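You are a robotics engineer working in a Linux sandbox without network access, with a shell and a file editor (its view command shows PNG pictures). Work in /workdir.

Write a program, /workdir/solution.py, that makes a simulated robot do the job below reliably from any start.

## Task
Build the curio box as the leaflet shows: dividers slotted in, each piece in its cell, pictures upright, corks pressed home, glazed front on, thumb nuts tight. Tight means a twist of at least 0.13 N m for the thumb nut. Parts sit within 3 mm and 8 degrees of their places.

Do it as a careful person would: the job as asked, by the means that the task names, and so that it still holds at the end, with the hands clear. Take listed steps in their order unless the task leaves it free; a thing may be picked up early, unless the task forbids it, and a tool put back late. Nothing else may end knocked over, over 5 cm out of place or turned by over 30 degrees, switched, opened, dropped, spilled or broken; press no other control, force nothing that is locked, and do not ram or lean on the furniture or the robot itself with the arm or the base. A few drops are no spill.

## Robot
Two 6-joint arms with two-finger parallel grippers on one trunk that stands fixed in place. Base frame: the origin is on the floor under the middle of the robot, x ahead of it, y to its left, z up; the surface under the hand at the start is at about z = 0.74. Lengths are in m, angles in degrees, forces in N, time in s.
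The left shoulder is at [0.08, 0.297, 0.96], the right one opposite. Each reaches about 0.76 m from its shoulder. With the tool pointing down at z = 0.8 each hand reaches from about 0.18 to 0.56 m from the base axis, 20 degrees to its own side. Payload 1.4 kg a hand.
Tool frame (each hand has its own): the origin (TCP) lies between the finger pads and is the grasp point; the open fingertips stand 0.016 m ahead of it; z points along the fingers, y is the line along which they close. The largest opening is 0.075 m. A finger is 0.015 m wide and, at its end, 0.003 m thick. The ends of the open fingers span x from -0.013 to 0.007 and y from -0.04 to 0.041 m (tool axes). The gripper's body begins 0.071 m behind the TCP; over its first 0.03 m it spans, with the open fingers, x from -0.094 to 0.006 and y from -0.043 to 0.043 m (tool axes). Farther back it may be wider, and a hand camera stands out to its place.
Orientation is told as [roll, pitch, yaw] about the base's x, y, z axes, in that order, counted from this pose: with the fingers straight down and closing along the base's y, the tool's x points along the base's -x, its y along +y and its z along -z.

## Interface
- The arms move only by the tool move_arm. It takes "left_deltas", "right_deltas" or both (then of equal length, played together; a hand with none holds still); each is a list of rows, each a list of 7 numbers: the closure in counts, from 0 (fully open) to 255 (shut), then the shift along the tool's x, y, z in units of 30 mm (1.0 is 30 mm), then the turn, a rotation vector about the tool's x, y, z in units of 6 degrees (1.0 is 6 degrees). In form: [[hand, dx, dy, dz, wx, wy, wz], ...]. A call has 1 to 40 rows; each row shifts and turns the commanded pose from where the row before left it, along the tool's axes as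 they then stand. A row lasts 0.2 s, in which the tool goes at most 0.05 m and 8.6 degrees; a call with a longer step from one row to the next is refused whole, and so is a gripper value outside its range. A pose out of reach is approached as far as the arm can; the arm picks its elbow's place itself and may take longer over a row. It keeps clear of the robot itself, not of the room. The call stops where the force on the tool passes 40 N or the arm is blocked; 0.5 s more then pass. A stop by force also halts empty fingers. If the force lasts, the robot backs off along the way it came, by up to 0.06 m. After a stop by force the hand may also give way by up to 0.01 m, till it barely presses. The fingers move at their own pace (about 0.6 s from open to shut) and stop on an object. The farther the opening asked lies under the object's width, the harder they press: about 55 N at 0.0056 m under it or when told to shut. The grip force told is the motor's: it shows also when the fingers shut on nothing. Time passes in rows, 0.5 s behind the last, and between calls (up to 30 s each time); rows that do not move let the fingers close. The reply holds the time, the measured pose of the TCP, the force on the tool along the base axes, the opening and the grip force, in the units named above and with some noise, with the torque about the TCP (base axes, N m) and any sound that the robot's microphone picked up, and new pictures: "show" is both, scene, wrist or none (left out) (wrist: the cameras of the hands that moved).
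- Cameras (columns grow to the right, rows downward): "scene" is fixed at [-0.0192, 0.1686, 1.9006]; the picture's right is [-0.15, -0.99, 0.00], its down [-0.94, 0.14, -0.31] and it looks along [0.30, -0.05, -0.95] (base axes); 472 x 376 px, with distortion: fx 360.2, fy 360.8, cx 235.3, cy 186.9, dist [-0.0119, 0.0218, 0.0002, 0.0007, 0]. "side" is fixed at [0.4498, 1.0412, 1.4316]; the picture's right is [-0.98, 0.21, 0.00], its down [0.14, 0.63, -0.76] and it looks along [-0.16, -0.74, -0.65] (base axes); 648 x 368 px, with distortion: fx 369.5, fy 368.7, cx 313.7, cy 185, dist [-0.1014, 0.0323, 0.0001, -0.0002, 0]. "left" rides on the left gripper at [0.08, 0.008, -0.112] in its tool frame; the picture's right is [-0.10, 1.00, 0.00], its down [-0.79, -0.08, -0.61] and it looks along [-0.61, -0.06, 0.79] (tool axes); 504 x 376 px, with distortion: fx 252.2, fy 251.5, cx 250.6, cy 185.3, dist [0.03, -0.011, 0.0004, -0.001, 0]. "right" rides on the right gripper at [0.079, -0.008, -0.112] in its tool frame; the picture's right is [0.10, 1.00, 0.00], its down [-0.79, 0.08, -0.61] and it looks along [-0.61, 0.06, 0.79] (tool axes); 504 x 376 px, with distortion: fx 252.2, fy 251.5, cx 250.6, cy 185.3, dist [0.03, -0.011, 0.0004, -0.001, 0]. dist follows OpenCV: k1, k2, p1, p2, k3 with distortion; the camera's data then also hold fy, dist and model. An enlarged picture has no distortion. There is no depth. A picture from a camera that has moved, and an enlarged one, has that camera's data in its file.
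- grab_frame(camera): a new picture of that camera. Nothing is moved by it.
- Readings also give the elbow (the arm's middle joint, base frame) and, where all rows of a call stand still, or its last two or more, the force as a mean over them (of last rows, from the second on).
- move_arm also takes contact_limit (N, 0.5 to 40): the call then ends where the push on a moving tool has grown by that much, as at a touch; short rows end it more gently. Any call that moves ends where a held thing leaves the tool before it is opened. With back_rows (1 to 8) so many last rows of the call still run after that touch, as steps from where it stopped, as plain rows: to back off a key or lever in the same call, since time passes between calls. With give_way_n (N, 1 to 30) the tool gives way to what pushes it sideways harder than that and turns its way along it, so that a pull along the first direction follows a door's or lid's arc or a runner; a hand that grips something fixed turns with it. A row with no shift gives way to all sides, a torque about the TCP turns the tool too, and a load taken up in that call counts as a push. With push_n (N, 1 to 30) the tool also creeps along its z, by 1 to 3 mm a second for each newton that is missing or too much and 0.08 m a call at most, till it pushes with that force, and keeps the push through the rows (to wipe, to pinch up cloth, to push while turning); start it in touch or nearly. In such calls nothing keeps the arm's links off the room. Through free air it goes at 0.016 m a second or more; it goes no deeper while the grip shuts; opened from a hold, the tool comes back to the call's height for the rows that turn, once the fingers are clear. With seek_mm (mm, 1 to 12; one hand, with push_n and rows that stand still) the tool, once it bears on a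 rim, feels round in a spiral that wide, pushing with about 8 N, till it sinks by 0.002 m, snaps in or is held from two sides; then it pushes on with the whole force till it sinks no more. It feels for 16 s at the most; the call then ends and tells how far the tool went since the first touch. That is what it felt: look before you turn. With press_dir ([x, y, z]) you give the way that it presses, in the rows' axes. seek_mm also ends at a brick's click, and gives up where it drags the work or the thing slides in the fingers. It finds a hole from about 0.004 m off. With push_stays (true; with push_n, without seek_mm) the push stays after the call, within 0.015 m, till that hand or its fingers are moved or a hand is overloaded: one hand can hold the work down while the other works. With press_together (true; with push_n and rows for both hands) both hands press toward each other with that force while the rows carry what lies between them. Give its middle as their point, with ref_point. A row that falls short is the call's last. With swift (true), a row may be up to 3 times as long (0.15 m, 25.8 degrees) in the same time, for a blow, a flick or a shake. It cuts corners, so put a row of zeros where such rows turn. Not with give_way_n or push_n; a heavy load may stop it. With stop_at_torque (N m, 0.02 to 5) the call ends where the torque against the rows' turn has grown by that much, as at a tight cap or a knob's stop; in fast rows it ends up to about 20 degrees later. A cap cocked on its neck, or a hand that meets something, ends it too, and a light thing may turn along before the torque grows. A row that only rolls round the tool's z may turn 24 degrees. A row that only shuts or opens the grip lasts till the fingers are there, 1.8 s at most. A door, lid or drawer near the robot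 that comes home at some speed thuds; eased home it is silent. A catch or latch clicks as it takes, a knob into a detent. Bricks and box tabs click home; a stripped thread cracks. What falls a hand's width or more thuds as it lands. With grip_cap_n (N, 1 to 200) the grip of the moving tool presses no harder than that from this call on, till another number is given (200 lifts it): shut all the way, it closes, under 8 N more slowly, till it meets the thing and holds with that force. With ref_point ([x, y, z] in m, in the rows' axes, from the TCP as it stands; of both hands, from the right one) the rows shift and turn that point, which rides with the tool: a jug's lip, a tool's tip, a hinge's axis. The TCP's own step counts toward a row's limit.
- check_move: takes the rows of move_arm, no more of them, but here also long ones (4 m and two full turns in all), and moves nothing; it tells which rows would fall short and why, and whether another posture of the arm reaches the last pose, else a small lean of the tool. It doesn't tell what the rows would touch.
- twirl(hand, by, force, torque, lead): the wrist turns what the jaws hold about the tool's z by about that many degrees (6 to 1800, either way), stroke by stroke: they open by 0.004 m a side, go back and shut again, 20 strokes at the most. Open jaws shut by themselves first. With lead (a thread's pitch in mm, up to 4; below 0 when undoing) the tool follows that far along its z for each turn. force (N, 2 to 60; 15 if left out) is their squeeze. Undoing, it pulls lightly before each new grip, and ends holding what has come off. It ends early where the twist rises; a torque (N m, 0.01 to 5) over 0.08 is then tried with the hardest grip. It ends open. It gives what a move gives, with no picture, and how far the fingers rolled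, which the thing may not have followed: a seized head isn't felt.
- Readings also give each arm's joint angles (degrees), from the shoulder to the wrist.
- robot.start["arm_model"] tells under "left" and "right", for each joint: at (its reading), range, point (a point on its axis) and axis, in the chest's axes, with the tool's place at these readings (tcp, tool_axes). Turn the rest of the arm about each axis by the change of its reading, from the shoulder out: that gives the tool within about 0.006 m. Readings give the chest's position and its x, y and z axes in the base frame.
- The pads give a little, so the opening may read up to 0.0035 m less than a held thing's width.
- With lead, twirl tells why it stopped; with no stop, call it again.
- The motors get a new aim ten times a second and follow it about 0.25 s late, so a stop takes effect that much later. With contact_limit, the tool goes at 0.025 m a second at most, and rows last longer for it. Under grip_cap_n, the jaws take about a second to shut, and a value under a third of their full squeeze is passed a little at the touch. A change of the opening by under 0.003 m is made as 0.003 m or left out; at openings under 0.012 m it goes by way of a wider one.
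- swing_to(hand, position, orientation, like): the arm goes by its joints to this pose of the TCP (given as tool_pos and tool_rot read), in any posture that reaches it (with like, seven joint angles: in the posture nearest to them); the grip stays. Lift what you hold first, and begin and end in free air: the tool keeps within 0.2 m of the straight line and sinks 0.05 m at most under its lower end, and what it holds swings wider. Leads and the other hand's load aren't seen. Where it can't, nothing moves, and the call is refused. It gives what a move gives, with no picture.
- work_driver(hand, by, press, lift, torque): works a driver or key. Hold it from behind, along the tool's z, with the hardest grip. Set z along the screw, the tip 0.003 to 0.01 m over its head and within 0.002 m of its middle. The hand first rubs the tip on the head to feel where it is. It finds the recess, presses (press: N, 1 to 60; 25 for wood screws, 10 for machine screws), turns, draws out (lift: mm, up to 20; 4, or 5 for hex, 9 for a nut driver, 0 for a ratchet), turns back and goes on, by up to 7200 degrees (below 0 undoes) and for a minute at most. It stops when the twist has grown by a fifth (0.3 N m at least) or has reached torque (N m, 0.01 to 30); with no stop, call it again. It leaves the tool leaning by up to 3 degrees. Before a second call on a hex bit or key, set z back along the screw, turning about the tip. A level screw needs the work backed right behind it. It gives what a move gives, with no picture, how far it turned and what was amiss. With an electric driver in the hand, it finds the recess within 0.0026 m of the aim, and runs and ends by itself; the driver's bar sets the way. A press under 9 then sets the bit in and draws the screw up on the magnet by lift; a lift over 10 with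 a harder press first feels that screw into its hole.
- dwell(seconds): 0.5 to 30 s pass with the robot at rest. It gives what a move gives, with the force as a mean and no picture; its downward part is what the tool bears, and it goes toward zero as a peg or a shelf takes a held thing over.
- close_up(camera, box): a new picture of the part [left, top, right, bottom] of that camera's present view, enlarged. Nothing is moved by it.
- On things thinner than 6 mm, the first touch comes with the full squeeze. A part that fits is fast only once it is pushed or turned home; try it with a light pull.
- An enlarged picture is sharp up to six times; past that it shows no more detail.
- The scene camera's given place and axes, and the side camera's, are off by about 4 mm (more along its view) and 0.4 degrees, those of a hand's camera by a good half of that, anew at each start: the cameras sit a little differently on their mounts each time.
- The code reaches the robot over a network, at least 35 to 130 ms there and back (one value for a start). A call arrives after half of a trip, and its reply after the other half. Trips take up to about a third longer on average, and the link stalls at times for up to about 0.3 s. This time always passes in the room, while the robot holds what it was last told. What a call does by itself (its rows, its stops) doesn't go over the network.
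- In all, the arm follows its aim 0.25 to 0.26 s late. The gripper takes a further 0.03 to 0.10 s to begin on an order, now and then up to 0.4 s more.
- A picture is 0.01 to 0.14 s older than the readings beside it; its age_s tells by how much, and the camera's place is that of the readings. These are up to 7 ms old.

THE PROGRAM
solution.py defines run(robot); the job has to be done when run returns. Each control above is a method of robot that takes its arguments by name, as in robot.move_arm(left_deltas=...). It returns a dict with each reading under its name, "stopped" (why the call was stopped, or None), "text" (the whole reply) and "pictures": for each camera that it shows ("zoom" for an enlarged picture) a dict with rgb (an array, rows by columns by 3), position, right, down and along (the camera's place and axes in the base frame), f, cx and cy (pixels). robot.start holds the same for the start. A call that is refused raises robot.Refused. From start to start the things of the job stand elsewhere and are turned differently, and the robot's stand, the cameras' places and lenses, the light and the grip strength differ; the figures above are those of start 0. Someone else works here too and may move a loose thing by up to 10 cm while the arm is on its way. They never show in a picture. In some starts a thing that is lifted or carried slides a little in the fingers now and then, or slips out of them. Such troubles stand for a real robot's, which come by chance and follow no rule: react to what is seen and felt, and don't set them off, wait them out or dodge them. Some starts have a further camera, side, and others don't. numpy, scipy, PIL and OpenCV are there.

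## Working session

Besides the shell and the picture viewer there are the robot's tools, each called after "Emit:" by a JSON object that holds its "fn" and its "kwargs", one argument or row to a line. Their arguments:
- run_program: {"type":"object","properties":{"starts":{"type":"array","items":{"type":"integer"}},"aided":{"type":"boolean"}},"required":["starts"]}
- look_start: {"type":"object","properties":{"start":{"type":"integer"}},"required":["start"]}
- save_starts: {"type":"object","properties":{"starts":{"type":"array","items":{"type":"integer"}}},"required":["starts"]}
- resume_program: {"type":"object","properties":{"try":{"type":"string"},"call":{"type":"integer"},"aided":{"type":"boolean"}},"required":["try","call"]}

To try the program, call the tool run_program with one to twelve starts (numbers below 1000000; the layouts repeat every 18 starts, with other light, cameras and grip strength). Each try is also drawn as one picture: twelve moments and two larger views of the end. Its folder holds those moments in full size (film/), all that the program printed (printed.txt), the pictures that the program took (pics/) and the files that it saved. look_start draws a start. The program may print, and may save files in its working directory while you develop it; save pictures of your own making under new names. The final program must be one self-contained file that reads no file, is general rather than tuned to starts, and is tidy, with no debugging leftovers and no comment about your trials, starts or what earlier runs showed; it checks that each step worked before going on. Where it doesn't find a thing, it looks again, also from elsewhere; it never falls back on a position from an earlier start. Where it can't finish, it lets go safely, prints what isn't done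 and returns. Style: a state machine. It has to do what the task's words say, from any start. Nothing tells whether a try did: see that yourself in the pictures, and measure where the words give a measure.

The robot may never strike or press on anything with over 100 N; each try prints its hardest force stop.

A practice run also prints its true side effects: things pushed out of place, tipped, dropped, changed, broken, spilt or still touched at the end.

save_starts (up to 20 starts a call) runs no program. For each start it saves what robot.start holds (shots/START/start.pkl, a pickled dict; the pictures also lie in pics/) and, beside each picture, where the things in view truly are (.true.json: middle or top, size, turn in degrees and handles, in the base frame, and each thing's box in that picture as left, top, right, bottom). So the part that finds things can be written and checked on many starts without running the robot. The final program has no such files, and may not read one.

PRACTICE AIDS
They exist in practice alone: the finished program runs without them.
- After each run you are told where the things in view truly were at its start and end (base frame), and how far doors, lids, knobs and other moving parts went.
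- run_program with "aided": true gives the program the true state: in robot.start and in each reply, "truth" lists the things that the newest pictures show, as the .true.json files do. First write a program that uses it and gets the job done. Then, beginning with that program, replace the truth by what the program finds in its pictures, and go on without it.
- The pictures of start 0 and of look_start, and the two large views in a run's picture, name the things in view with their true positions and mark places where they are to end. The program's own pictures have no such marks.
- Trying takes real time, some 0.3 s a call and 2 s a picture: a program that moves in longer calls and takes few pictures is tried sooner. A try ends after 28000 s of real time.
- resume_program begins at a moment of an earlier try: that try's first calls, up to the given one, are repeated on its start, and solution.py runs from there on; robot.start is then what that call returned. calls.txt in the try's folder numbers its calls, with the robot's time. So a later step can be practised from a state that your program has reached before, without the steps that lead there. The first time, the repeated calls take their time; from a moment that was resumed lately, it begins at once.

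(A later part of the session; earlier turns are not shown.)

```bash
cd /workdir; cat src/p3*.py; cat dev/hooks.py
```

```text
# ---------------------------------------------------------------------------------------------
# Models, in millimetres, each with its origin under its middle

MAT, DARK, SHADE, PAPER = (165, 178, 156), (74, 73, 75), (30, 29, 30), (205, 190, 160)
BRASS, FINGER = (205, 160, 60), (58, 58, 60)
PIGMENT = {"blue": (80, 118, 188), "red": (190, 84, 72), "green": (96, 158, 84)}
THREAD = {"red": (160, 45, 50), "black": (55, 52, 58)}
PAINT = {"watch": (197, 189, 182), "bee": (225, 191, 105), "fish": (235, 168, 108)}
DRAWINGS = {
    "watch": "8858567577 5625246374 2222223243 2111112224 1124332115 2357774416 2456865505 "
             "4675458713 4688478713 4577667505 3466656217 5346330068 6643003798 5787778887",
    "bee": "4445689987 4555689986 5545578886 5544346665 5554015665 3334005433 3222003333 "
           "4443114676 4433015575 4433014565 4544444554 5555544444 5555544444 4555544444",
    "fish": "4434237654 3443023665 3343003554 3345435444 3345423444 3454422344 4675322343 "
            "5775322333 6665322333 8764323333 9853223343 9844213343 7644114344 6433223434"}
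CELLS = {"blue jar": (-96, 32), "bee block": (-32, 32), "red reel": (32, 32), "green jar": (96, 32),
         "watch block": (-96, -32), "red jar": (-32, -32), "fish block": (32, -32), "black reel": (96, -32)}
STUDS = [(-131, -67), (131, 67), (131, -67), (-131, 67)]
FLOOR, SEAT_TOP, PEG_TOP, RIM, STUD_TOP = 6.0, 11.0, 28.0, 42.0, 55.5


def dim(colour, share=0.58):
    return tuple(share * np.array(colour))


def slab(x, y, z0, z1, top, side, middle=(0, 0), step=6 * MM):
    return Box((middle[0] - x / 2, middle[1] - y / 2, z0), (middle[0] + x / 2, middle[1] + y / 2, z1), top, side, step)


def fence(outer, inner, z0, z1, top, side, middle=(0, 0)):
    bars = []
    for sign in (-1, 1):
        x, y = np.add(middle, sign * np.add(outer, inner) / 4)
        bars += [slab(outer[0], (outer[1] - inner[1]) / 2, z0, z1, top, side, (middle[0], y)),
                 slab((outer[0] - inner[0]) / 2, outer[1], z0, z1, top, side, (x, middle[1]))]
    return bars


def case_model():
    lining = FLOOR + 0.2
    solids = [slab(253, 125, 1, lining, PAPER, SHADE)] + fence((271, 143), (253, 125), 1, RIM, DARK, SHADE)
    solids += [Round(x, y, 2.43, RIM, STUD_TOP, BRASS, dim(BRASS, 0.9), count=8) for x, y in STUDS]
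    for name, (x, y) in CELLS.items():
        variety, kind = name.split()
        if kind == "jar":
            solids += [Round(x, y, 17.95, lining, SEAT_TOP, PIGMENT[variety], dim(PIGMENT[variety]), bore=14.6)]
        elif kind == "reel":
            solids += [Round(x, y, 17.6, lining, lining + 0.3, THREAD[variety], THREAD[variety]),
                       Round(x, y, 3.42, lining, PEG_TOP - 1, (215, 175, 130), (130, 95, 60), count=8)]
        else:
            solids += fence((38.15, 48.15), (31.25, 41.25), lining, SEAT_TOP, (190, 145, 105), (50, 35, 20), (x, y))
    return solids


@functools.lru_cache(maxsize=None)
def finger_models(width_mm, colour=UNKNOWN, margin=0.0):
    """Both fingers in the tool frame. A section gives z, the near and the far edge's x and the thickness."""
    sections = [(16.3, 5.5, -6, 0.5), (14.3, 7, -7.7, 2), (6, 7, -15.2, 3.6), (-4, 7, -22.4, 5.2), (-14, 7, -29, 7.4),
                (-26, 7, -36.2, 12.5), (-40, 7, -59, 18.3), (-56, 7, -80, 25), (-70, 7, -80, 25)]
    return [Hull([(x, sign * (width_mm / 2 + 0.5 + y), z + margin) for z, near, far, thick in pair
                  for x in (near + margin, far - margin) for y in (-margin, thick + margin)], colour, 2 * MM)
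            for sign in (-1, 1) for pair in zip(sections, sections[1:])]


def jar_model(colour):
    return [Round(0, 0, 12, 1.8, 15, colour, dim(np.add(colour, MAT), 0.33), count=40)]


def reel_model(thread):
    pale = (232, 193, 148)
    return [Round(0, 0, 12.94, 26.9, 30, pale, dim(pale, 0.7), count=40), Round(0, 0, 3.96, 30, 30.02, SHADE, SHADE),
            Round(0, 0, 12.24, 3.1, 26.9, SHADE, dim(thread, 0.65), count=40),
            Round(0, 0, 12.94, 0, 3.1, pale, dim(pale, 0.7), count=40)]


def divider_model(length, slots, half, top, side):
    """A board with slots at these x through its lower (0) or upper (1) half."""
    ends = [-length / 2, *(x + d for x in slots for d in (-1.75, 1.75)), length / 2]
    return ([Box((a, -1.5, 0), (b, 1.5, 35), top, side, 3 * MM) for a, b in zip(ends[::2], ends[1::2])]
            + [slab(3.5, 3, 17.5 * (1 - half), 17.5 * (2 - half), top, side, (x, 0), 20 * MM) for x in slots])


def block_hull(xs, ys, zs, step=12 * MM):
    return Hull(list(itertools.product(xs, ys, zs)), step=step)


PALM = block_hull((-97, 9), (-48, 48), (-101, -64))
WRIST = block_hull((-90, -10), (-35, 35), (-200, -101))
CAMERA = block_hull((68, 106), (-24, 24), (-142, -102), step=8 * MM)
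CASE = case_model()
RACK = [slab(305, 96, 0, 14, (190, 155, 115), (135, 115, 82), step=5 * MM)]
LONG_DIVIDER = divider_model(258, (-64, 0, 64), 1, (100, 160, 148), (55, 108, 100))
SHORT_DIVIDER = divider_model(130, (0,), 0, (240, 225, 192), (165, 147, 118))
RACK_SLOTS = [(258, (0, 34)), (130, (-80, 0)), (130, (80, 0)), (130, (0, -34))]
FULL_RACK = RACK + [slab(length, 3, 5, 40, like[0].top, like[0].side, middle)
                    for (length, middle), like in zip(RACK_SLOTS, [LONG_DIVIDER] + 3 * [SHORT_DIVIDER])]
GLASS = [Round(0, 0, 14, 0, 0.9, PAPER, SHADE, foot=13.45, count=0), Round(0, 0, 14, 0.9, 15.95, PAPER, MAT, count=40),
         Round(0, 0, 10.8, 15.95, 18.45, PAPER, SHADE, foot=14, count=40),
         Round(0, 0, 10.8, 18.45, 23, PAPER, MAT, count=40), Round(0, 0, 9.25, 23, 23.02, SHADE, SHADE, count=40)]
CORK = [Round(0, 0, 11.5, 6.4, 16, (218, 170, 113), (115, 90, 58), count=48), Round(0, 0, 9, 0, 6.4, SHADE, SHADE, count=0)]
NUT = [Round(0, 0, 9.9, 4, 13, BRASS, dim(BRASS, 0.6), count=48), Round(0, 0, 2.75, 13, 13.02, (60, 35, 10), SHADE),
       Round(0, 0, 6.3, 0, 4, SHADE, SHADE, count=0)]
FRONT = (fence((285, 157), (250, 123), 0, 6, DARK, dim(DARK, 0.8)) + [slab(14, 123, 0, 6, DARK, dim(DARK, 0.8))]
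         + [Round(0, 0, 9.8, 15, 27, BRASS, dim(BRASS, 0.7), count=32), Round(0, 0, 5, 6, 15, BRASS, dim(BRASS), count=0)]
         + [Round(x, y, 3.05, 6, 6.05, (10, 10, 10), SHADE, count=12) for x, y in STUDS])
FRONT_PANE = [slab(285, 157, 0, 6, DARK, DARK), Round(0, 0, 10, 6, 27, BRASS, BRASS)]
PLATE = (on_table(0, 0), [block_hull((-120, 168), (-445, 445), (100, 123))])
TABLE = (on_table(0, 0), [Box((-500, -1500, -30), (1500, 1500, 0), MAT, MAT)])
LEAFLET = [Hull([(x, y, z) for y in (-210, 210) for x, z in ((0, 0), (152, 264), (160, 0), (155, 264))],
                (206, 198, 186), 8 * MM)]


# ---- development hooks (never in the final program)
import os, re, pickle, time, traceback, json, resource
np.set_printoptions(precision=1, suppress=True, linewidth=400)
DEV = dict(log=None, n=0, t=0.0, kept=0, truth={}, job=None, state='')
def _fmt(a):
    if isinstance(a, np.ndarray) and a.shape == (4, 4):
        v = untwist(a); return '[' + ' '.join(f'{x:.1f}' for x in v[:3] / MM) + ' | ' + ' '.join(f'{x:.1f}' for x in v[3:] / DEG) + ']'
    if isinstance(a, np.ndarray):
        return '[' + ' '.join(f'{x:.1f}' for x in a.ravel()) + ']'
    if isinstance(a, (float, np.floating)): return f'{a:.2f}'
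    if isinstance(a, (tuple, list)): return '(' + ' '.join(map(_fmt, a)) + ')'
    if isinstance(a, dict): return '{' + ', '.join(f'{k}: {_fmt(v)}' for k, v in a.items()) + '}'
    return str(a)
def note(*a):
    if DEV['log'] is None: DEV['log'] = open('log.txt', 'w', 1)
    print(' '.join(map(_fmt, a)), file=DEV['log'])
def keep(tag, picture, fit=None, scenery=None, when=True):
    if not (when or CONFIG.get('all')) or DEV['kept'] > CONFIG.get('max', 250): return
    os.makedirs('k', exist_ok=True); DEV['kept'] += 1; name = f"k/{DEV['n']:04d}_{tag}"
    im = np.ascontiguousarray(picture.rgb).copy()
    if fit is not None:
        for view in fit.views:
            if view.picture is picture:
                for u, w in zip(picture.pixels(apply(fit.pose, view.points)), getattr(view, 'weight', np.zeros(len(view.points)))):
                    cv2.circle(im, (int(round(u[0] * 8)), int(round(u[1] * 8))), 7, (255, 0, 0) if w > .3 else (0, 0, 255), -1, cv2.LINE_AA, 3)
    cv2.imwrite(name + '.jpg', im[..., ::-1], [cv2.IMWRITE_JPEG_QUALITY, 88])
    job = DEV['job']; d = dict(rgb=cv2.imencode('.png', picture.rgb)[1], pose=picture.pose, told=picture.told, focal=picture.focal, centre=picture.centre,
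             job=snapshot(job), fit=fit and dict(pose=fit.pose, start=fit.start, axes=fit.axes, score=fit.score), scenery=[b[0] for b in scenery or ()], truth=DEV['truth'])
    pickle.dump(d, open(name + '.pkl', 'wb'))
    if when: note('    kept', name)
def true_of(name, near):
    kind = name.split()[-1]; first = name.split()[0]; out = []
    for key, things in DEV['truth'].items():
        if kind in key and (first in key or kind == 'front'): out += things
    case = DEV['truth'].get('black curio case')
    if not out or not case or near is None: return None
    t = min(out, key=lambda t: norm(np.array(t['centre'][:2]) - near[:2, 3])); job = DEV['job']
    yaw = case[0]['yaw'] * DEG; yaw += np.pi * round(wrap(yaw_of(job.bench.case) - yaw) / np.pi)
    C = on_table(*case[0]['centre'][:2], yaw)
    return apply(inv(C), t['centre']) / MM, 'tilt', t.get('tilt'), 'yaw', wrap(t['yaw'] * DEG - yaw) / DEG, t.get('foot_top_z'), 'case', inv(job.bench.case) @ C
def true_at(name, near, robot):
    robot.grab_frame(camera=DEV['job'].route.arm.side); kind = name.split()[-1]; first = name.split()[0]
    out = [t for key, things in DEV['truth'].items() if kind in key and first in key for t in things]
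    if not out: return None
    t = min(out, key=lambda t: norm(np.array(t['centre'][:2]) - near[:2, 3])); return np.array(t['centre']) / MM, t.get('tilt'), t['yaw']
def true_rack(robot):
    robot.grab_frame(camera=DEV['job'].route.arm.side)
    return [(np.array(t['centre']) / MM - [0, 0, 740], t.get('tilt')) for key, things in DEV['truth'].items() if 'divider' in key or 'rack' in key for t in things if t['centre'][1] < -.05]
class Logged:
    def __init__(s, r):
        s.r = r; s.start = r.start; s.Refused = r.Refused; s.see(r.start)
        if r.start['time'] > 0: s.start = {**pickle.load(open('/workdir/shots/0/start.pkl', 'rb')), 'time': r.start['time']}
    def see(s, reply):
        DEV['t'] = reply.get('time', DEV['t']); T = {}
        for t in reply.get('truth') or []: T.setdefault(t['name'], []).append(t)
        DEV['truth'] = {**DEV['truth'], **T}
        for line in (reply.get('text') or '').split('\n') if 'time' in reply and DEV['n'] else ():
            if line and not line.startswith(('left_', 'right_', 'chest', 'time:', 'picture', 'truth', 'Picture', 'stops so far')) and 'allow a turn' not in line: note('    TEXT', DEV['n'], line[:260])
    def __getattr__(s, k):
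        f = getattr(s.r, k)
        def g(**kw):
            DEV['n'] += 1; reply = f(**kw); s.see(reply)
            for side in SIDES:
                if side + '_deltas' in kw and k == 'move_arm':
                    if 'calls' not in DEV: DEV['calls'] = open('moves.txt', 'w', 1)
                    arm = DEV['job'] and DEV['job'].arms[side == 'right']; rows = kw[side + '_deltas']; p = np.array(reply[side + '_tool_pos'])
                    print(DEV['n'], side[0], len(rows), f"c{rows[-1][0]:.0f}", kw.get('grip_cap_n', ''), 'p', _fmt(p / MM - [0, 0, 740]), 'lag', arm and _fmt((arm.command[:3, 3] - p) / MM + 1e-9), 'q', _fmt(np.array(reply[side + '_joint angles'])),
                          'F', _fmt(np.array(reply[side + '_ft_force'])), f"w {reply[side + '_width'] / MM:.1f} {reply[side + '_finger_force']}", file=DEV['calls'])
            return reply
        return g
def snapshot(job):
    b = job.bench; r = job.route
    return dict(n=DEV['n'], cal=dict(job.calibration.__dict__), bench={k: v for k, v in b.__dict__.items() if k not in ('robot', 'parts')},
                parts=[{k: v for k, v in p.__dict__.items() if k in PART_KEYS} for p in b.parts],
                arms=[{k: v for k, v in a.__dict__.items() if k not in ('robot', 'calibration', 'reply')} for a in job.arms],
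                job={k: v for k, v in job.__dict__.items() if isinstance(v, (bool, int, float, np.ndarray, type(None))) and k != 'route'},
                part=b.parts.index(job.part), route=r and {**r._asdict(), 'arm': job.arms.index(r.arm)}, state=DEV['state'])
PART_KEYS = ('pose', 'placed', 'done', 'tries', 'goal')
def restore(job, d):
    job.calibration.__dict__.update(d['cal']); job.bench.__dict__.update(d['bench']); job.__dict__.update(d['job'])
    for p, v in zip(job.bench.parts, d['parts']): p.__dict__.update(v)
    for a, v in zip(job.arms, d['arms']): a.__dict__.update(v)
    job.part = job.bench.parts[d['part']]; job.route = d['route'] and (Drag if 'touch' in d['route'] else Route)(**{**d['route'], 'arm': job.arms[d['route']['arm']]})
try: CONFIG = json.load(open('/workdir/dev/config.json'))
except Exception: CONFIG = {}
def start_number():
    m = re.search(r'start(\d+)', os.getcwd()); return m.group(1) if m else ''
def resumed(job, state):
    DEV['job'] = job
    if job.robot.start['time'] > 0:
        d = pickle.load(open(CONFIG['resume'], 'rb')); restore(job, d); DEV['n'] = d['n']; state = getattr(job, d['state'])
        for p in job.bench.parts: p.tries = 0
    return state
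def entered(job, state):
    DEV['state'] = state.__name__; only = CONFIG.get('only', {}).get(start_number()) or CONFIG.get('only', {}).get('all')
    if only and state == job.choose:
        for p in job.bench.parts:
            if not any(w in p.name for w in only): p.done = True
    note(f"== {state.__name__} {job.part.name} call {DEV['n']} t {DEV['t']:.0f} cpu {time.process_time():.0f} mem {resource.getrusage(resource.RUSAGE_SELF).ru_maxrss // 1024}")
    os.makedirs('ck', exist_ok=True); pickle.dump(snapshot(job), open(f"ck/{DEV['n']:04d}_{state.__name__}.pkl", 'wb'))
    if DEV['t'] > CONFIG.get('until', 1e9) and state != job.finish: raise SystemExit
def crashed(job):
    note('CRASH', traceback.format_exc()); print('CRASH', traceback.format_exc()[-300:]); DEV['crashes'] = DEV.get('crashes', 0) + 1
    return job.recover if DEV['crashes'] < 2 else None
```

```bash
cd /workdir; cat src/p4*.py
```

```text
# ---------------------------------------------------------------------------------------------
# Calibration and arm motion

NO_LOAD = np.zeros((0, 3))


class Calibration:
    """A Kalman filter for what the readings get wrong, and for the place of the case.

    Per arm it holds the joints' offsets and sag, the shift and tilt of the base and the camera's seat.
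    """
    PART = {"left": slice(0, 20), "right": slice(20, 40)}

    def __init__(self):
        mean = np.r_[np.zeros(6), np.array([0.03, 0.03, 0.45]) * DEG, np.zeros(11)]
        spread = np.r_[np.array([0.8, 0.6, 0.6, 3, 1.2, 3, 0.02, 0.05, 0.2]) * DEG, np.array([8, 4, 4]) * MM,
                       np.full(2, 0.7 * DEG), np.full(3, 2.2 * MM), np.full(3, 0.2 * DEG)]
        self.state = np.r_[mean, mean, 0, 0, 0]
        self.covariance = np.diag(np.r_[spread, spread, 0, 0, 0] ** 2)
        self.mounts = {}

    def own(self, side, state=None):
        return (self.state if state is None else state)[self.PART[side]]

    def base(self, side, state=None):
        return frame(None, SHOULDER[side]) @ twist(np.r_[self.own(side, state)[9:14], 0]) @ frame(None, -SHOULDER[side])

    def tool(self, side, q, state=None):
        own = self.own(side, state)
        angles = q + own[:6]
        angles[1:4] += own[6:9] * gravity_torques(side, q)
        return self.base(side, state) @ forward(side, angles)[0]

    def camera(self, side, q, state=None):
        return self.tool(side, q, state) @ self.mounts[side] @ twist(self.own(side, state)[14:])

    def case(self, state=None):
        return on_table(*(self.state if state is None else state)[40:])

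    def angles(self, side, pose):
        """The joint readings at which the tool truly has this pose."""
        own, q = self.own(side), inverse(side, inv(self.base(side)) @ pose)
        q[1:4] -= own[6:9] * gravity_torques(side, q)
        return q - own[:6]

    def loosen_case(self, shift, pose=None):
        if pose is not None:
            self.state[40:] = *pose[:2, 3], yaw_of(pose)
        self.covariance[40:, 40:] += np.diag([shift, shift, shift / 0.15]) ** 2

    def update(self, side, q, fit, body, noise):
        """Takes in the fit of a body whose pose `body(state)` gives; returns how surprising it was."""
        camera, axes, expected = self.camera(side, q), fit.axes, inv(body(self.state))

        def apparent(state):
            return untwist(inv(axes) @ camera @ inv(self.camera(side, q, state)) @ body(state) @ expected @ axes)

        seen = untwist(inv(axes) @ fit.pose @ expected @ axes)
        noise = np.linalg.inv(fit.information * 0.3 + 1e-3 * np.eye(6)) + np.diag(noise) ** 2
        used = np.r_[np.arange(40)[self.PART[side]], 40:43]
        state, H = self.state.copy(), np.zeros((6, 43))
        for _ in range(2):
            here = apparent(state)
            H[:, used] = np.array([apparent(state + 1e-5 * step) - here for step in np.eye(43)[used]]).T / 1e-5
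            spread = H @ self.covariance @ H.T + noise
            gain = self.covariance @ H.T @ np.linalg.inv(spread)
            miss = seen - here + H @ (state - self.state)
            state = self.state + gain @ miss
        self.state, self.covariance = state, self.covariance - gain @ spread @ gain.T
        return np.sqrt(miss @ np.linalg.solve(spread, miss) / 6)


class Arm:
    """One arm, moved and read in true poses. `load` holds points of what it carries, in the tool frame."""
    PLAY = np.array([0.8, 0.6, 0.6, 0.5, 0.8, 0.8]) * DEG
    STIFFNESS = np.array([80.0, 80, 80, 40, 10, 10])

    def __init__(self, robot, side, calibration):
        self.robot, self.side, self.calibration = robot, side, calibration
        self.closure, self.load, self.heard, self.in_step = 0.0, NO_LOAD, 0, True
        self.take(robot.start)
        self.command = self.reading
        calibration.mounts[side] = inv(self.reading) @ Picture(robot.start["pictures"][side]).pose

    def take(self, reply):
        roll, pitch, yaw = np.array(reply[self.side + "_tool_rot"]) * DEG
        self.reading = frame(rot_z(yaw) @ rot_y(pitch) @ rot_x(roll) @ DOWN, reply[self.side + "_tool_pos"])
        self.q = inverse(self.side, self.reading)
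        self.width = reply[self.side + "_width"]
        self.force = np.array(reply[self.side + "_ft_force"])
        self.torque = np.array(reply[self.side + "_wrist_torque"])
        self.reply = reply

    @property
    def pose(self):
        return self.calibration.tool(self.side, self.q)

    @property
    def camera(self):
        return self.calibration.camera(self.side, self.q)

    def angles(self, pose):
        return self.calibration.angles(self.side, pose)

    def as_read(self, pose):
        return forward(self.side, self.angles(pose))[0]

    def send(self, poses, pause=0, **options):
        """Commands these poses (as read), one a row."""
        steps = []
        for pose in poses:
            way, origin = untwist(inv(self.command) @ pose), self.command
            count = int(max(norm(way[:3]) / 0.049, norm(way[3:]) / (8.5 * DEG))) + 1
            for k in range(count):
                last, self.command = self.command, blend(origin, pose, (k + 1) / count)
                steps.append(untwist(inv(last) @ self.command))
        rows = [[float(v) for v in (self.closure, *step[:3] / 0.03, *step[3:] / (6 * DEG))]
                for step in steps + [np.zeros(6)] * pause]
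        for first in range(0, len(rows), 40):
            self.take(self.robot.move_arm(**{self.side + "_deltas": rows[first:first + 40]}, **options))
            self.heard += self.reply["text"].count("heard: snap")
            if self.reply["stopped"] or "out of reach" in self.reply["text"]:
                self.command, self.in_step = self.reading, False
                raise Trouble(f"the {self.side} arm stopped: {self.reply['stopped'] or 'it fell short'}")

    def get_in_step(self):
        """After a stop the robot's commanded pose is only roughly known; an absolute move sets it anew."""
        roll, pitch, yaw = Rotation.from_matrix(self.command[:3, :3] @ DOWN).as_euler("xyz", degrees=True)
        self.take(self.robot.swing_to(hand=self.side, position=self.command[:3, 3].tolist(), orientation=[roll, pitch, yaw]))
        self.in_step = True

    def line(self, *targets, step=40 * MM, turn=7 * DEG, **options):
        """Goes straight through these true poses."""
        poses, last = [], self.command
        for target in map(self.as_read, targets):
            way = untwist(inv(last) @ target)
            count = int(max(norm(way[:3]) / step, norm(way[3:]) / turn)) + 1
            poses += [blend(last, target, (k + 1) / count) for k in range(count)]
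            last = target
        self.send(poses, **options)

    def swing(self, *waypoints, **options):
        """Goes by the joints through these joint readings."""
        poses, last = [], inverse(self.side, self.command)
        for q in waypoints:
            coarse = [forward(self.side, last + (q - last) * share)[0] for share in np.linspace(0, 1, 11)]
            ways = np.array([untwist(inv(a) @ b) for a, b in zip(coarse, coarse[1:])])
            count = int(10 * max(norm(ways[:, :3]).max() / 0.045, norm(ways[:, 3:]).max() / (8 * DEG))) + 1
            poses += [forward(self.side, last + (q - last) * (k + 1) / count)[0] for k in range(count)]
            last = q
        self.send(poses, **options)

    def nudge(self, target, gain=1.0, **options):
        """Moves the command by what the tool lacks of this true pose."""
        lack = untwist(inv(self.reading) @ self.as_read(target)) * gain
        count = int(max(norm(lack[:3]) / 0.01, norm(lack[3:]) / (4 * DEG))) + 1
        self.send([self.command @ twist(lack * (k + 1) / count) for k in range(count)], **options)

    def settle(self, target, across=0.8 * MM, height=1.5 * MM, tries=5):
        for _ in range(tries):
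            if gap_xy(self.pose, target) < across and abs(self.pose[2, 3] - target[2, 3]) < height:
                break
            self.nudge(target, 0.8)

    def biased(self, pose, bias):
        return forward(self.side, self.angles(pose) + bias)[0]

    def come_down(self, target, bias):
        """Backs off and comes down to the pose, with the joints' play taken up the same way each time."""
        high, middle, low = (self.angles(raised(target, height)) + bias for height in (0.01, 0.004, 0))
        way = np.sign(low - high)
        way[[0, 4, 5]] = 1
        back = high - way * self.PLAY
        self.send([raised(self.command, 0.008)] + [forward(self.side, q)[0] for q in (back, back, high, high, middle, low)])

    def sink(self, depth, rows=3):
        self.send([raised(self.command, -depth * (k + 1) / rows) for k in range(rows)])

    def wiggle(self, radius, turns=2):
        """Circles about the command, wider where the arm is softer."""
        ring = [[radius * np.cos(a), (radius + 1.5 * MM) * np.sin(a), 0] for a in np.arange(6 * turns) * np.pi / 3]
        self.send([shifted(self.command, rot_z(self.q[0]) @ offset) for offset in ring] + [self.command])

    def leaning(self, q, point, force):
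        """The command that makes a point of the tool, held up at these joint readings, bear with this force."""
        here = apply(forward(self.side, q)[0], point)
        slopes = np.array([apply(forward(self.side, q + 1e-5 * step)[0], point) - here for step in np.eye(6)]) / 1e-5
        return forward(self.side, q + slopes @ force / self.STIFFNESS)[0]

    def jaws(self, width, **options):
        self.closure = float(np.clip(255 * (1 - width / 0.075), 0, 255))
        self.send([], pause=1, **options)

    def hand(self, tool=None, margin=1.5):
        """The hand as a body that hides things."""
        return self.pose if tool is None else tool, finger_models(round(self.width / MM), UNKNOWN, margin) + [PALM]

    def picture(self):
        picture = Picture(self.robot.grab_frame(camera=self.side)["pictures"][self.side])
        picture.pose = self.camera
        return picture


def enlarged(robot, camera, whole, low, high):
    """A part of a camera's view, with its pose carried over from the whole picture."""
    picture = Picture(robot.close_up(camera=camera, box=[int(round(v)) for v in (*low, *high)])["pictures"]["zoom"])
    picture.pose = whole.pose @ inv(whole.told) @ picture.told
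    return picture


def close_up(robot, camera, whole, points):
    """An enlarged picture that holds these points."""
    pixels = np.clip(whole.pixels(points), 0, whole.size)
    half = whole.size / 2 * np.clip((np.ptp(pixels, axis=0) / whole.size).max(), 1 / 6, 1)
    middle = np.clip((pixels.min(0) + pixels.max(0)) / 2, half, whole.size - half)
    return enlarged(robot, camera, whole, middle - half, middle + half)
```

```bash
cd /workdir; cat src/p5*.py src/p6*.py
```

```text
# ---------------------------------------------------------------------------------------------
# Free space

class Terrain:
    """A height map of what stands on the table, widened by several margins."""
    MARGINS = (1, 2, 4, 7, 12)
    ORIGIN, SHAPE = np.array([0.0, -0.8]), (1000, 1700)

    def __init__(self, bodies, leaflet, wall):
        heights = np.zeros(self.SHAPE, np.uint8)
        footprints = [apply(pose, solid.corners()) for pose, solids in bodies for solid in solids]
        footprints += [apply(leaflet, block_hull((x, 200), (-215, 215), (0, (x + 4) * 1.73)).corners())
                       for x in range(0, 150, 4)]
        for corners in sorted(footprints, key=lambda corners: corners[:, 2].max()):
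            outline = cv2.convexHull(np.round((corners[:, :2] - self.ORIGIN)[:, ::-1] / MM * 8).astype(np.int32))
            cv2.fillConvexPoly(heights, outline, min((corners[:, 2].max() - TABLE_Z) / MM, 255), shift=3)
        heights[:165, 360:1240] = 123
        heights[int(wall / MM):] = 255
        self.maps = [cv2.dilate(heights, cv2.getStructuringElement(cv2.MORPH_ELLIPSE, (2 * m + 1, 2 * m + 1)))
                     for m in self.MARGINS]

    def clearance(self, points, least=0):
        """The widest margin, in mm, by which all points stay beside what is higher than they are."""
        i, j = np.clip(np.round((points[:, :2] - self.ORIGIN) / MM), 0, np.subtract(self.SHAPE, 1)).astype(int).T
        height = np.minimum((points[:, 2] - TABLE_Z) / MM, 255)
        for margin, heights in list(zip(self.MARGINS, self.maps))[::-1]:
            if margin >= least and (height > heights[i, j]).all():
                return margin
        return 0

    def shows(self, eye, point):
        """Whether the line of sight passes over everything."""
        return self.clearance(np.linspace(point, eye, 40)) > 0


@functools.lru_cache(maxsize=None)
def hand_points(width_mm):
    """Points on the hand in the tool frame; those far from the fingertips stand out by a margin."""
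    fingers = np.vstack([hull.edges()[0] for hull in finger_models(width_mm)])
    fingers[:, 0] *= np.where((fingers[:, 0] < 0) & (fingers[:, 2] < 0), 1.18, 1)
    points = [fingers[fingers[:, 2] > -30 * MM], fingers[::6]]
    points += [part for hull in (PALM, WRIST, CAMERA) for part in (hull.edges()[0], hull.corners())]
    return np.vstack(points)


def arm_points(side, q):
    """Points under the forearm and the wrist."""
    places = forward(side, q)[1]
    spine = np.vstack([np.linspace(places[2], places[3], 6), places[4]])
    return (spine[:, None] + 0.035 * np.array([[1, 0, -1], [-1, 0, -1], [0, 1, -1], [0, -1, -1]])).reshape(-1, 3)


def body_points(arm, q):
    """Points on the hand, its load and the arm at these joint readings."""
    hand = np.vstack([hand_points(int(arm.width / MM))[::3], arm.load])
    return np.vstack([apply(arm.calibration.tool(arm.side, q), hand), arm_points(arm.side, q)])


def arm_body(arm):
    """The whole arm as a body that hides things."""
    places = forward(arm.side, arm.q)[1]
    cube = block_hull(*[(-45, 45)] * 3).corners()
    links = [Hull(np.vstack([a + cube, b + cube]) / MM) for a, b in zip(places[1:], places[2:])]
    return np.eye(4), links + [Posed(arm.pose, solid) for solid in arm.hand()[1] + [WRIST, CAMERA]]


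def plan_swing(arm, goal, terrain, other):
    """Joint waypoints from where the arm is to `goal`, drawn back as far as it takes to pass freely."""
    others = cKDTree(body_points(other, other.q))

    def free(a, b):
        count = int(np.abs(b - a).max() / (3 * DEG)) + 2
        for k in range(1, count):
            q = a + (b - a) * k / count
            room = 15 * MM * min(1.0, np.abs(q - arm.q).max() / (12 * DEG), np.abs(q - goal).max() / (12 * DEG))
            world = body_points(arm, q)
            if others.query(world[::4], distance_upper_bound=0.04)[0].min() < 0.04:
                return False
            if not terrain.clearance(world - UP * room, least=7 if room > 14 * MM else 1):
                return False
        return True

    def retreats(q):
        """Places to draw back to from these joint readings: straight up, or by the shoulder."""
        up = [inverse(arm.side, raised(forward(arm.side, q)[0], height)) for height in (0.04, 0.08, 0.13)]
        back = [np.clip(q + angle * DEG * np.array([0, -1, 0.45, 0.4, 0, 0]), JOINT_LOW + 0.1, JOINT_HIGH - 0.1)
                for angle in (12, 24, 40, 60)]
        return [q] + [via for via in up + back if slack(via) > 2 * DEG and free(q, via)]

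    if free(arm.q, goal):
        return [goal]
    routes = [[arm.q, a, b, goal] for a, b in itertools.product(retreats(arm.q), retreats(goal))]
    for _, a, b, _ in sorted(routes, key=lambda route: np.abs(np.diff(route, axis=0)).max(1).sum()):
        if free(a, b):
            return [via for via in (a, b) if via is not arm.q and via is not goal] + [goal]
    return None


def looking_at(arm, point, axes, distance, row=-0.25):
    """The tool pose with these axes that shows the point over the fingertips."""
    mount = arm.calibration.mounts[arm.side]
    return frame(axes, point - axes @ apply(mount, np.array([0, row, 1]) * distance))


def bearing(side, point):
    return np.arctan2(point[1] - SHOULDER[side][1], point[0] - SHOULDER[side][0])


def viewpoints(arms, points, terrain):
    """Arms and tool poses whose camera shows these points, the best first."""
    middle, options = points.mean(0), []
    for arm, yaw, lean, distance in itertools.product(arms, (0, -25, 25, -50, 50), (25, 10, 40, 55), (0.2, 0.27, 0.36)):
        pose = looking_at(arm, middle, pointing(bearing(arm.side, middle) + yaw * DEG, lean * DEG), distance)
        q = arm.angles(pose)
        if slack(q) > 4 * DEG and terrain.clearance(body_points(arm, q) - UP * 0.025, 12):
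            eye = (pose @ arm.calibration.mounts[arm.side])[:3, 3]
            seen = np.mean([terrain.shows(eye, point) for point in points])
            options.append((seen - distance + 0.5 * unit(eye - middle)[2] - 0.1 * abs(q[0]), arm, pose))
    return [option[1:] for option in sorted(options, key=lambda option: -option[0])]


# ---------------------------------------------------------------------------------------------
# The parts, and ways to grip and move them

HOVER, RELEASE = 45 * MM, 7 * MM
ROUND = np.arange(24) * 15 * DEG
LEANS = np.array([20, 10, 30, 0, 40, -10, 48, -20]) * DEG
FINGERTIP = np.array([5, 0, 16]) * MM
NUT_OPENING, NUT_CAUGHT, NUT_SEATED, CORK_HOME = 32 * MM, 53.1, 48.4, 23.5


class Part:
    """One piece of the kit. `goal` is its pose in the case, `entry` the height at which it meets its seat,
    `tips` how far over its foot the fingertips stay, and `turns` the turns that leave it the same."""

    def __init__(self, name, solids, goal, entry, tips, widths, turns, bulk=None):
        self.name, self.kind, self.solids, self.bulk = name, name.split()[-1], solids, bulk or solids
        self.goal, self.entry, self.tips = at(*np.array(goal[:3]) * MM, *goal[3:]), entry * MM, tips * MM
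        self.widths, self.turns = np.array(widths) * MM, turns
        self.small = self.kind not in ("divider", "front")
        self.points = np.vstack([solid.corners() for solid in self.bulk])
        self.outline = self.points[::4] if self.small else np.vstack([solid.edges(np.ones(3))[0] for solid in solids])[::4]
        self.middle = (self.points.min(0) + self.points.max(0)) / 2
        self.pose, self.placed, self.done, self.tries = None, False, False, 0

    def width(self, grip):
        return grip[:2, 1] ** 2 @ self.widths / norm(grip[:2, 1]) ** 2

    def opening(self, grip):
        """How wide the jaws come down on it."""
        return self.width(grip) + 14 * MM * (1 + abs(grip[2, 1]))

    def around(self, pose, factor):
        return apply(pose, (self.points - self.middle) * factor + self.middle)

    def grips(self):
        """Ways to hold it: how little each is liked, the tool's pose in the part's frame as it closes, and the
        pose that it has afterwards. These differ where a banked hand takes a divider that then swings into line."""
        yaws = np.arange(4) * np.pi / 2 if self.kind == "block" else [0.0]
        shifts, banks = [0.0], [0.0]
        if self.kind == "divider":
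            shifts = np.array([0, -0.25, 0.25, -0.5, 0.5, -0.72, 0.72]) * self.points[:, 0].max()
            banks = np.array([0, -14, 14, -24, 24, -34, 34, -44, 44]) * DEG
        for yaw, lean, shift, bank in itertools.product(yaws, LEANS, shifts, banks):
            cost = ((lean - 15 * DEG) / (25 * DEG)) ** 2 + (shift / 0.04) ** 2 + 0.3 * (len(yaws) > 1 and np.cos(yaw) > 0.5)
            grip = grip_at(yaw, lean, 35 * MM - PINCH() if bank else self.tips, shift)
            edge = at(z=35 * MM - PINCH() / 2)
            yield (cost + (3 + (bank / (20 * DEG)) ** 2 + (lean / (15 * DEG)) ** 2) * bool(bank),
                   edge @ frame(rot_x(bank)) @ inv(edge) @ grip, grip)


def PINCH(): return CONFIG.get("pinch", {}).get(start_number(), [6])[0] * MM


def grip_at(yaw, lean, tips, shift=0.0):
    """The tool over a point on the x axis, with the lowest corner of its fingertips at the height `tips`."""
    axes = pointing(yaw, lean)
    height = tips + 5 * MM * np.cos(lean) + 6 * MM * abs(np.sin(lean))
    return frame(axes, np.array([shift, 0, height]) - axes[:, 2] * 11 * MM)


def kit():
    """The parts in the leaflet's order."""
    both = np.array([0, np.pi])
    parts = [Part("long divider", LONG_DIVIDER, (0, 0, FLOOR), RIM, 22, (3, 3), both)]
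    parts += [Part("short divider", SHORT_DIVIDER, (x, 0, FLOOR, np.pi / 2), RIM, 22, (3, 3), both) for x in (-64, 0, 64)]
    parts += [Part(f"{name} jar", jar_model(colour), (*CELLS[f"{name} jar"], FLOOR), SEAT_TOP, 8, (28, 28), ROUND, GLASS)
              for name, colour in PIGMENT.items()]
    parts += [Part("cork", CORK, (*CELLS[f"{name} jar"], CORK_HOME + 1.7), FLOOR + 23, 8, (23, 23), ROUND)
              for name in PIGMENT]
    parts += [Part(f"{name} reel", reel_model(colour), (*CELLS[f"{name} reel"], FLOOR), PEG_TOP, 10, (25, 25), ROUND)
              for name, colour in THREAD.items()]
    parts += [Part(f"{name} block", [slab(30, 40, 0, 26, colour, dim(colour, 0.65), step=2 * MM)],
                   (*CELLS[f"{name} block"], FLOOR), SEAT_TOP, 10, (30, 40), [0.0]) for name, colour in PAINT.items()]
    parts += [Part("glazed front", FRONT, (0, 0, RIM), STUD_TOP, 11, (20, 20), both)]
    parts += [Part("thumb nut", NUT, (x, y, NUT_CAUGHT), STUD_TOP, 4.5, (20, 20), ROUND) for x, y in STUDS]
    return parts


def strain(arm, pose, opening, terrain, rise=HOVER):
    """How awkward it is to come down to this tool pose with this opening; infinite where it can't be done."""
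    q = arm.angles(pose)
    room = slack(q)
    room = min(room, slack(arm.angles(raised(pose, rise)))) if room > 3 * DEG else room
    if room < 3 * DEG:
        return np.inf
    clearance = terrain.clearance(np.vstack([apply(pose, hand_points(int(opening / MM))), arm_points(arm.side, q)]))
    return 15 * DEG / room + 5 / clearance + 0.3 * q[5] ** 2 + q[0] ** 4 if clearance else np.inf


def easiest(arm, poses, opening, terrain):
    return min(((strain(arm, pose, opening, terrain), pose) for pose in poses), key=lambda option: option[0])


def stroke(arm, nut, grip, terrain):
    """The cost of screwing down a nut with this grip, the tool's pose as a stroke begins, and the stroke's angle."""
    ahead = bearing(arm.side, nut[:3, 3]) + np.arctan2(grip[0, 1], grip[1, 1])
    poses = [at(*nut[:3, 3], ahead + a * DEG) @ grip for a in range(100, -101, -10)]
    good = "".join("x" if strain(arm, pose, NUT_OPENING, terrain, 0.03) < 5.5 else " " for pose in poses)
    longest = max(good.split(" "), key=len)
    if len(longest) < 5:
        return np.inf, poses[0], 0.0
    return 60 / (len(longest) - 1) - 3, poses[good.index(longest)], (len(longest) - 1) * 10 * DEG


class Route(NamedTuple):
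    """One carry: the tool's pose in the part's frame as it closes and afterwards, and its pose at the end.
    With a `stage`, the part is put down there on its way."""
    cost: float
    arm: Arm
    pinch: np.ndarray
    grip: np.ndarray
    end: np.ndarray
    stage: np.ndarray = None


class Router:
    """Finds the easiest way to get a part from where it is to its goal."""
    EASY, DETOUR = 9.0, 4.0

    def __init__(self, arms, part, goal, terrain):
        self.part, self.terrain = part, terrain
        self.ways = [(arm, *grip) for arm in arms for grip in part.grips()]
        ends = {}
        for arm, _, _, grip in self.ways:
            if (arm, grip.tobytes()) not in ends:
                ends[arm, grip.tobytes()] = (stroke(arm, goal, grip, terrain)[:2] if part.kind == "nut"
                                             else self.reach(arm, goal, grip, part.width(grip) + RELEASE))
        self.ends = [ends[arm, grip.tobytes()] for arm, _, _, grip in self.ways]

    def reach(self, arm, pose, grip, opening=None):
        poses = [pose @ at(yaw=turn) @ grip for turn in self.part.turns]
        return easiest(arm, poses, opening or self.part.opening(grip), self.terrain)

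    def picks(self, pose):
        """For each way of holding, the route that lifts the part from this pose and leads nowhere yet."""
        routes = []
        for arm, cost, pinch, grip in self.ways:
            effort, tool = self.reach(arm, pose, pinch)
            if effort < np.inf and self.part.small:
                eye = (raised(tool, HOVER) @ arm.calibration.mounts[arm.side])[:3, 3]
                effort += 5 * (not self.terrain.shows(eye, apply(pose, self.part.middle)))
            turn = inv(pose) @ tool @ inv(pinch)
            routes.append(Route(cost + effort, arm, turn @ pinch, turn @ grip, tool))
        return routes

    def best(self, pose, stages):
        """The best route from this pose, by way of one of the `stages` if need be; None if there is none."""
        picks = self.picks(pose)
        best = min((pick._replace(cost=pick.cost + cost, end=end) for pick, (cost, end) in zip(picks, self.ends)),
                   key=lambda route: route.cost)
        firsts = sorted((pick for pick in picks if pick.cost < np.inf), key=lambda pick: pick.cost)[:4]
        lasts = sorted(((way[1] + end[0], way[0], way[3]) for way, end in zip(self.ways, self.ends)
                        if end[0] < np.inf and np.array_equal(way[2], way[3])), key=lambda last: last[0])[:4]
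        for stage in stages if best.cost > self.EASY and firsts and lasts else ():
            rest = self.DETOUR + 3 * gap_xy(stage, pose) + min(
                cost + self.reach(arm, stage, grip)[0] for cost, arm, grip in lasts)
            for first in firsts:
                if first.cost + rest < best.cost:
                    cost, end = self.reach(first.arm, stage, first.grip)
                    if first.cost + cost + rest < best.cost:
                        best = first._replace(cost=first.cost + cost + rest, end=end, stage=stage)
        return best if best.cost < np.inf else None


class Drag(NamedTuple):
    """A pull on a part that no grip reaches: the tool's pose in the part's frame, and the way that the part goes."""
    cost: float
    arm: Arm
    touch: np.ndarray
    way: np.ndarray


def plan_drag(arms, part, pose, router):
    """The best way to draw a part nearer with the shut fingertips on its far edge; None if there is none."""
    arm = min(arms, key=lambda arm: norm(pose[:2, 3] - SHOULDER[arm.side][:2]))
    ahead, rim = bearing(arm.side, pose[:3, 3]), apply(frame(pose[:3, :3]), part.points)
    rim = rim[rim[:, 2] > rim[:, 2].max() - 0.5 * MM]
    sides = ConvexHull(rim[:, :2]).equations
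    footprint = apply(pose, np.vstack([solid.edges(np.ones(3))[0] for solid in part.bulk]) * [1, 1, 0] + 2 * MM * UP)
    options = []
    for aside, length in itertools.product((0, -20, 20, -40, 40, -60, 60), (0.02, 0.035, 0.05, 0.07)):
        back = toward(ahead + aside * DEG)
        if not all(router.terrain.clearance(footprint - back * gone, 4) for gone in np.arange(0.01, length + 0.005, 0.005)):
            continue
        end = shifted(pose, -back * length)
        later = min(12 + 100 * (norm(end[:2, 3] - SHOULDER[arm.side][:2]) - 0.6), *(pick.cost for pick in router.picks(end)))
        edge = 1 / np.max(sides[:, :2] @ back[:2] / -sides[:, 2])
        for lean, roll, overhang in itertools.product((45, 52, 58, 63, 68), (-60, 60, -90, 90), (4 * MM, -7 * MM)):
            axes = pointing(ahead, lean * DEG) @ rot_z(roll * DEG)
            contact = np.array([6.5 * MM * (abs(roll) < 80), -np.sign(roll) * 2.5 * MM, 14 * MM - max(overhang, 0)])
            tool = frame(axes, pose[:3, 3] + back * (edge + min(overhang, 0)) + UP * rim[0, 2] - axes @ contact)
            effort = max(strain(arm, shifted(tool, -back * gone), 0, router.terrain, 0.03) for gone in (0, length / 2, length))
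            if overhang > 0 or part.kind != "jar":
                cost = later + effort + 3 * (overhang < 0) + (aside / 40) ** 2 + 20 * length
                options.append(Drag(cost, arm, inv(pose) @ tool, -back * length))
    return min((drag for drag in options if drag.cost < np.inf), key=lambda drag: drag.cost, default=None)
```

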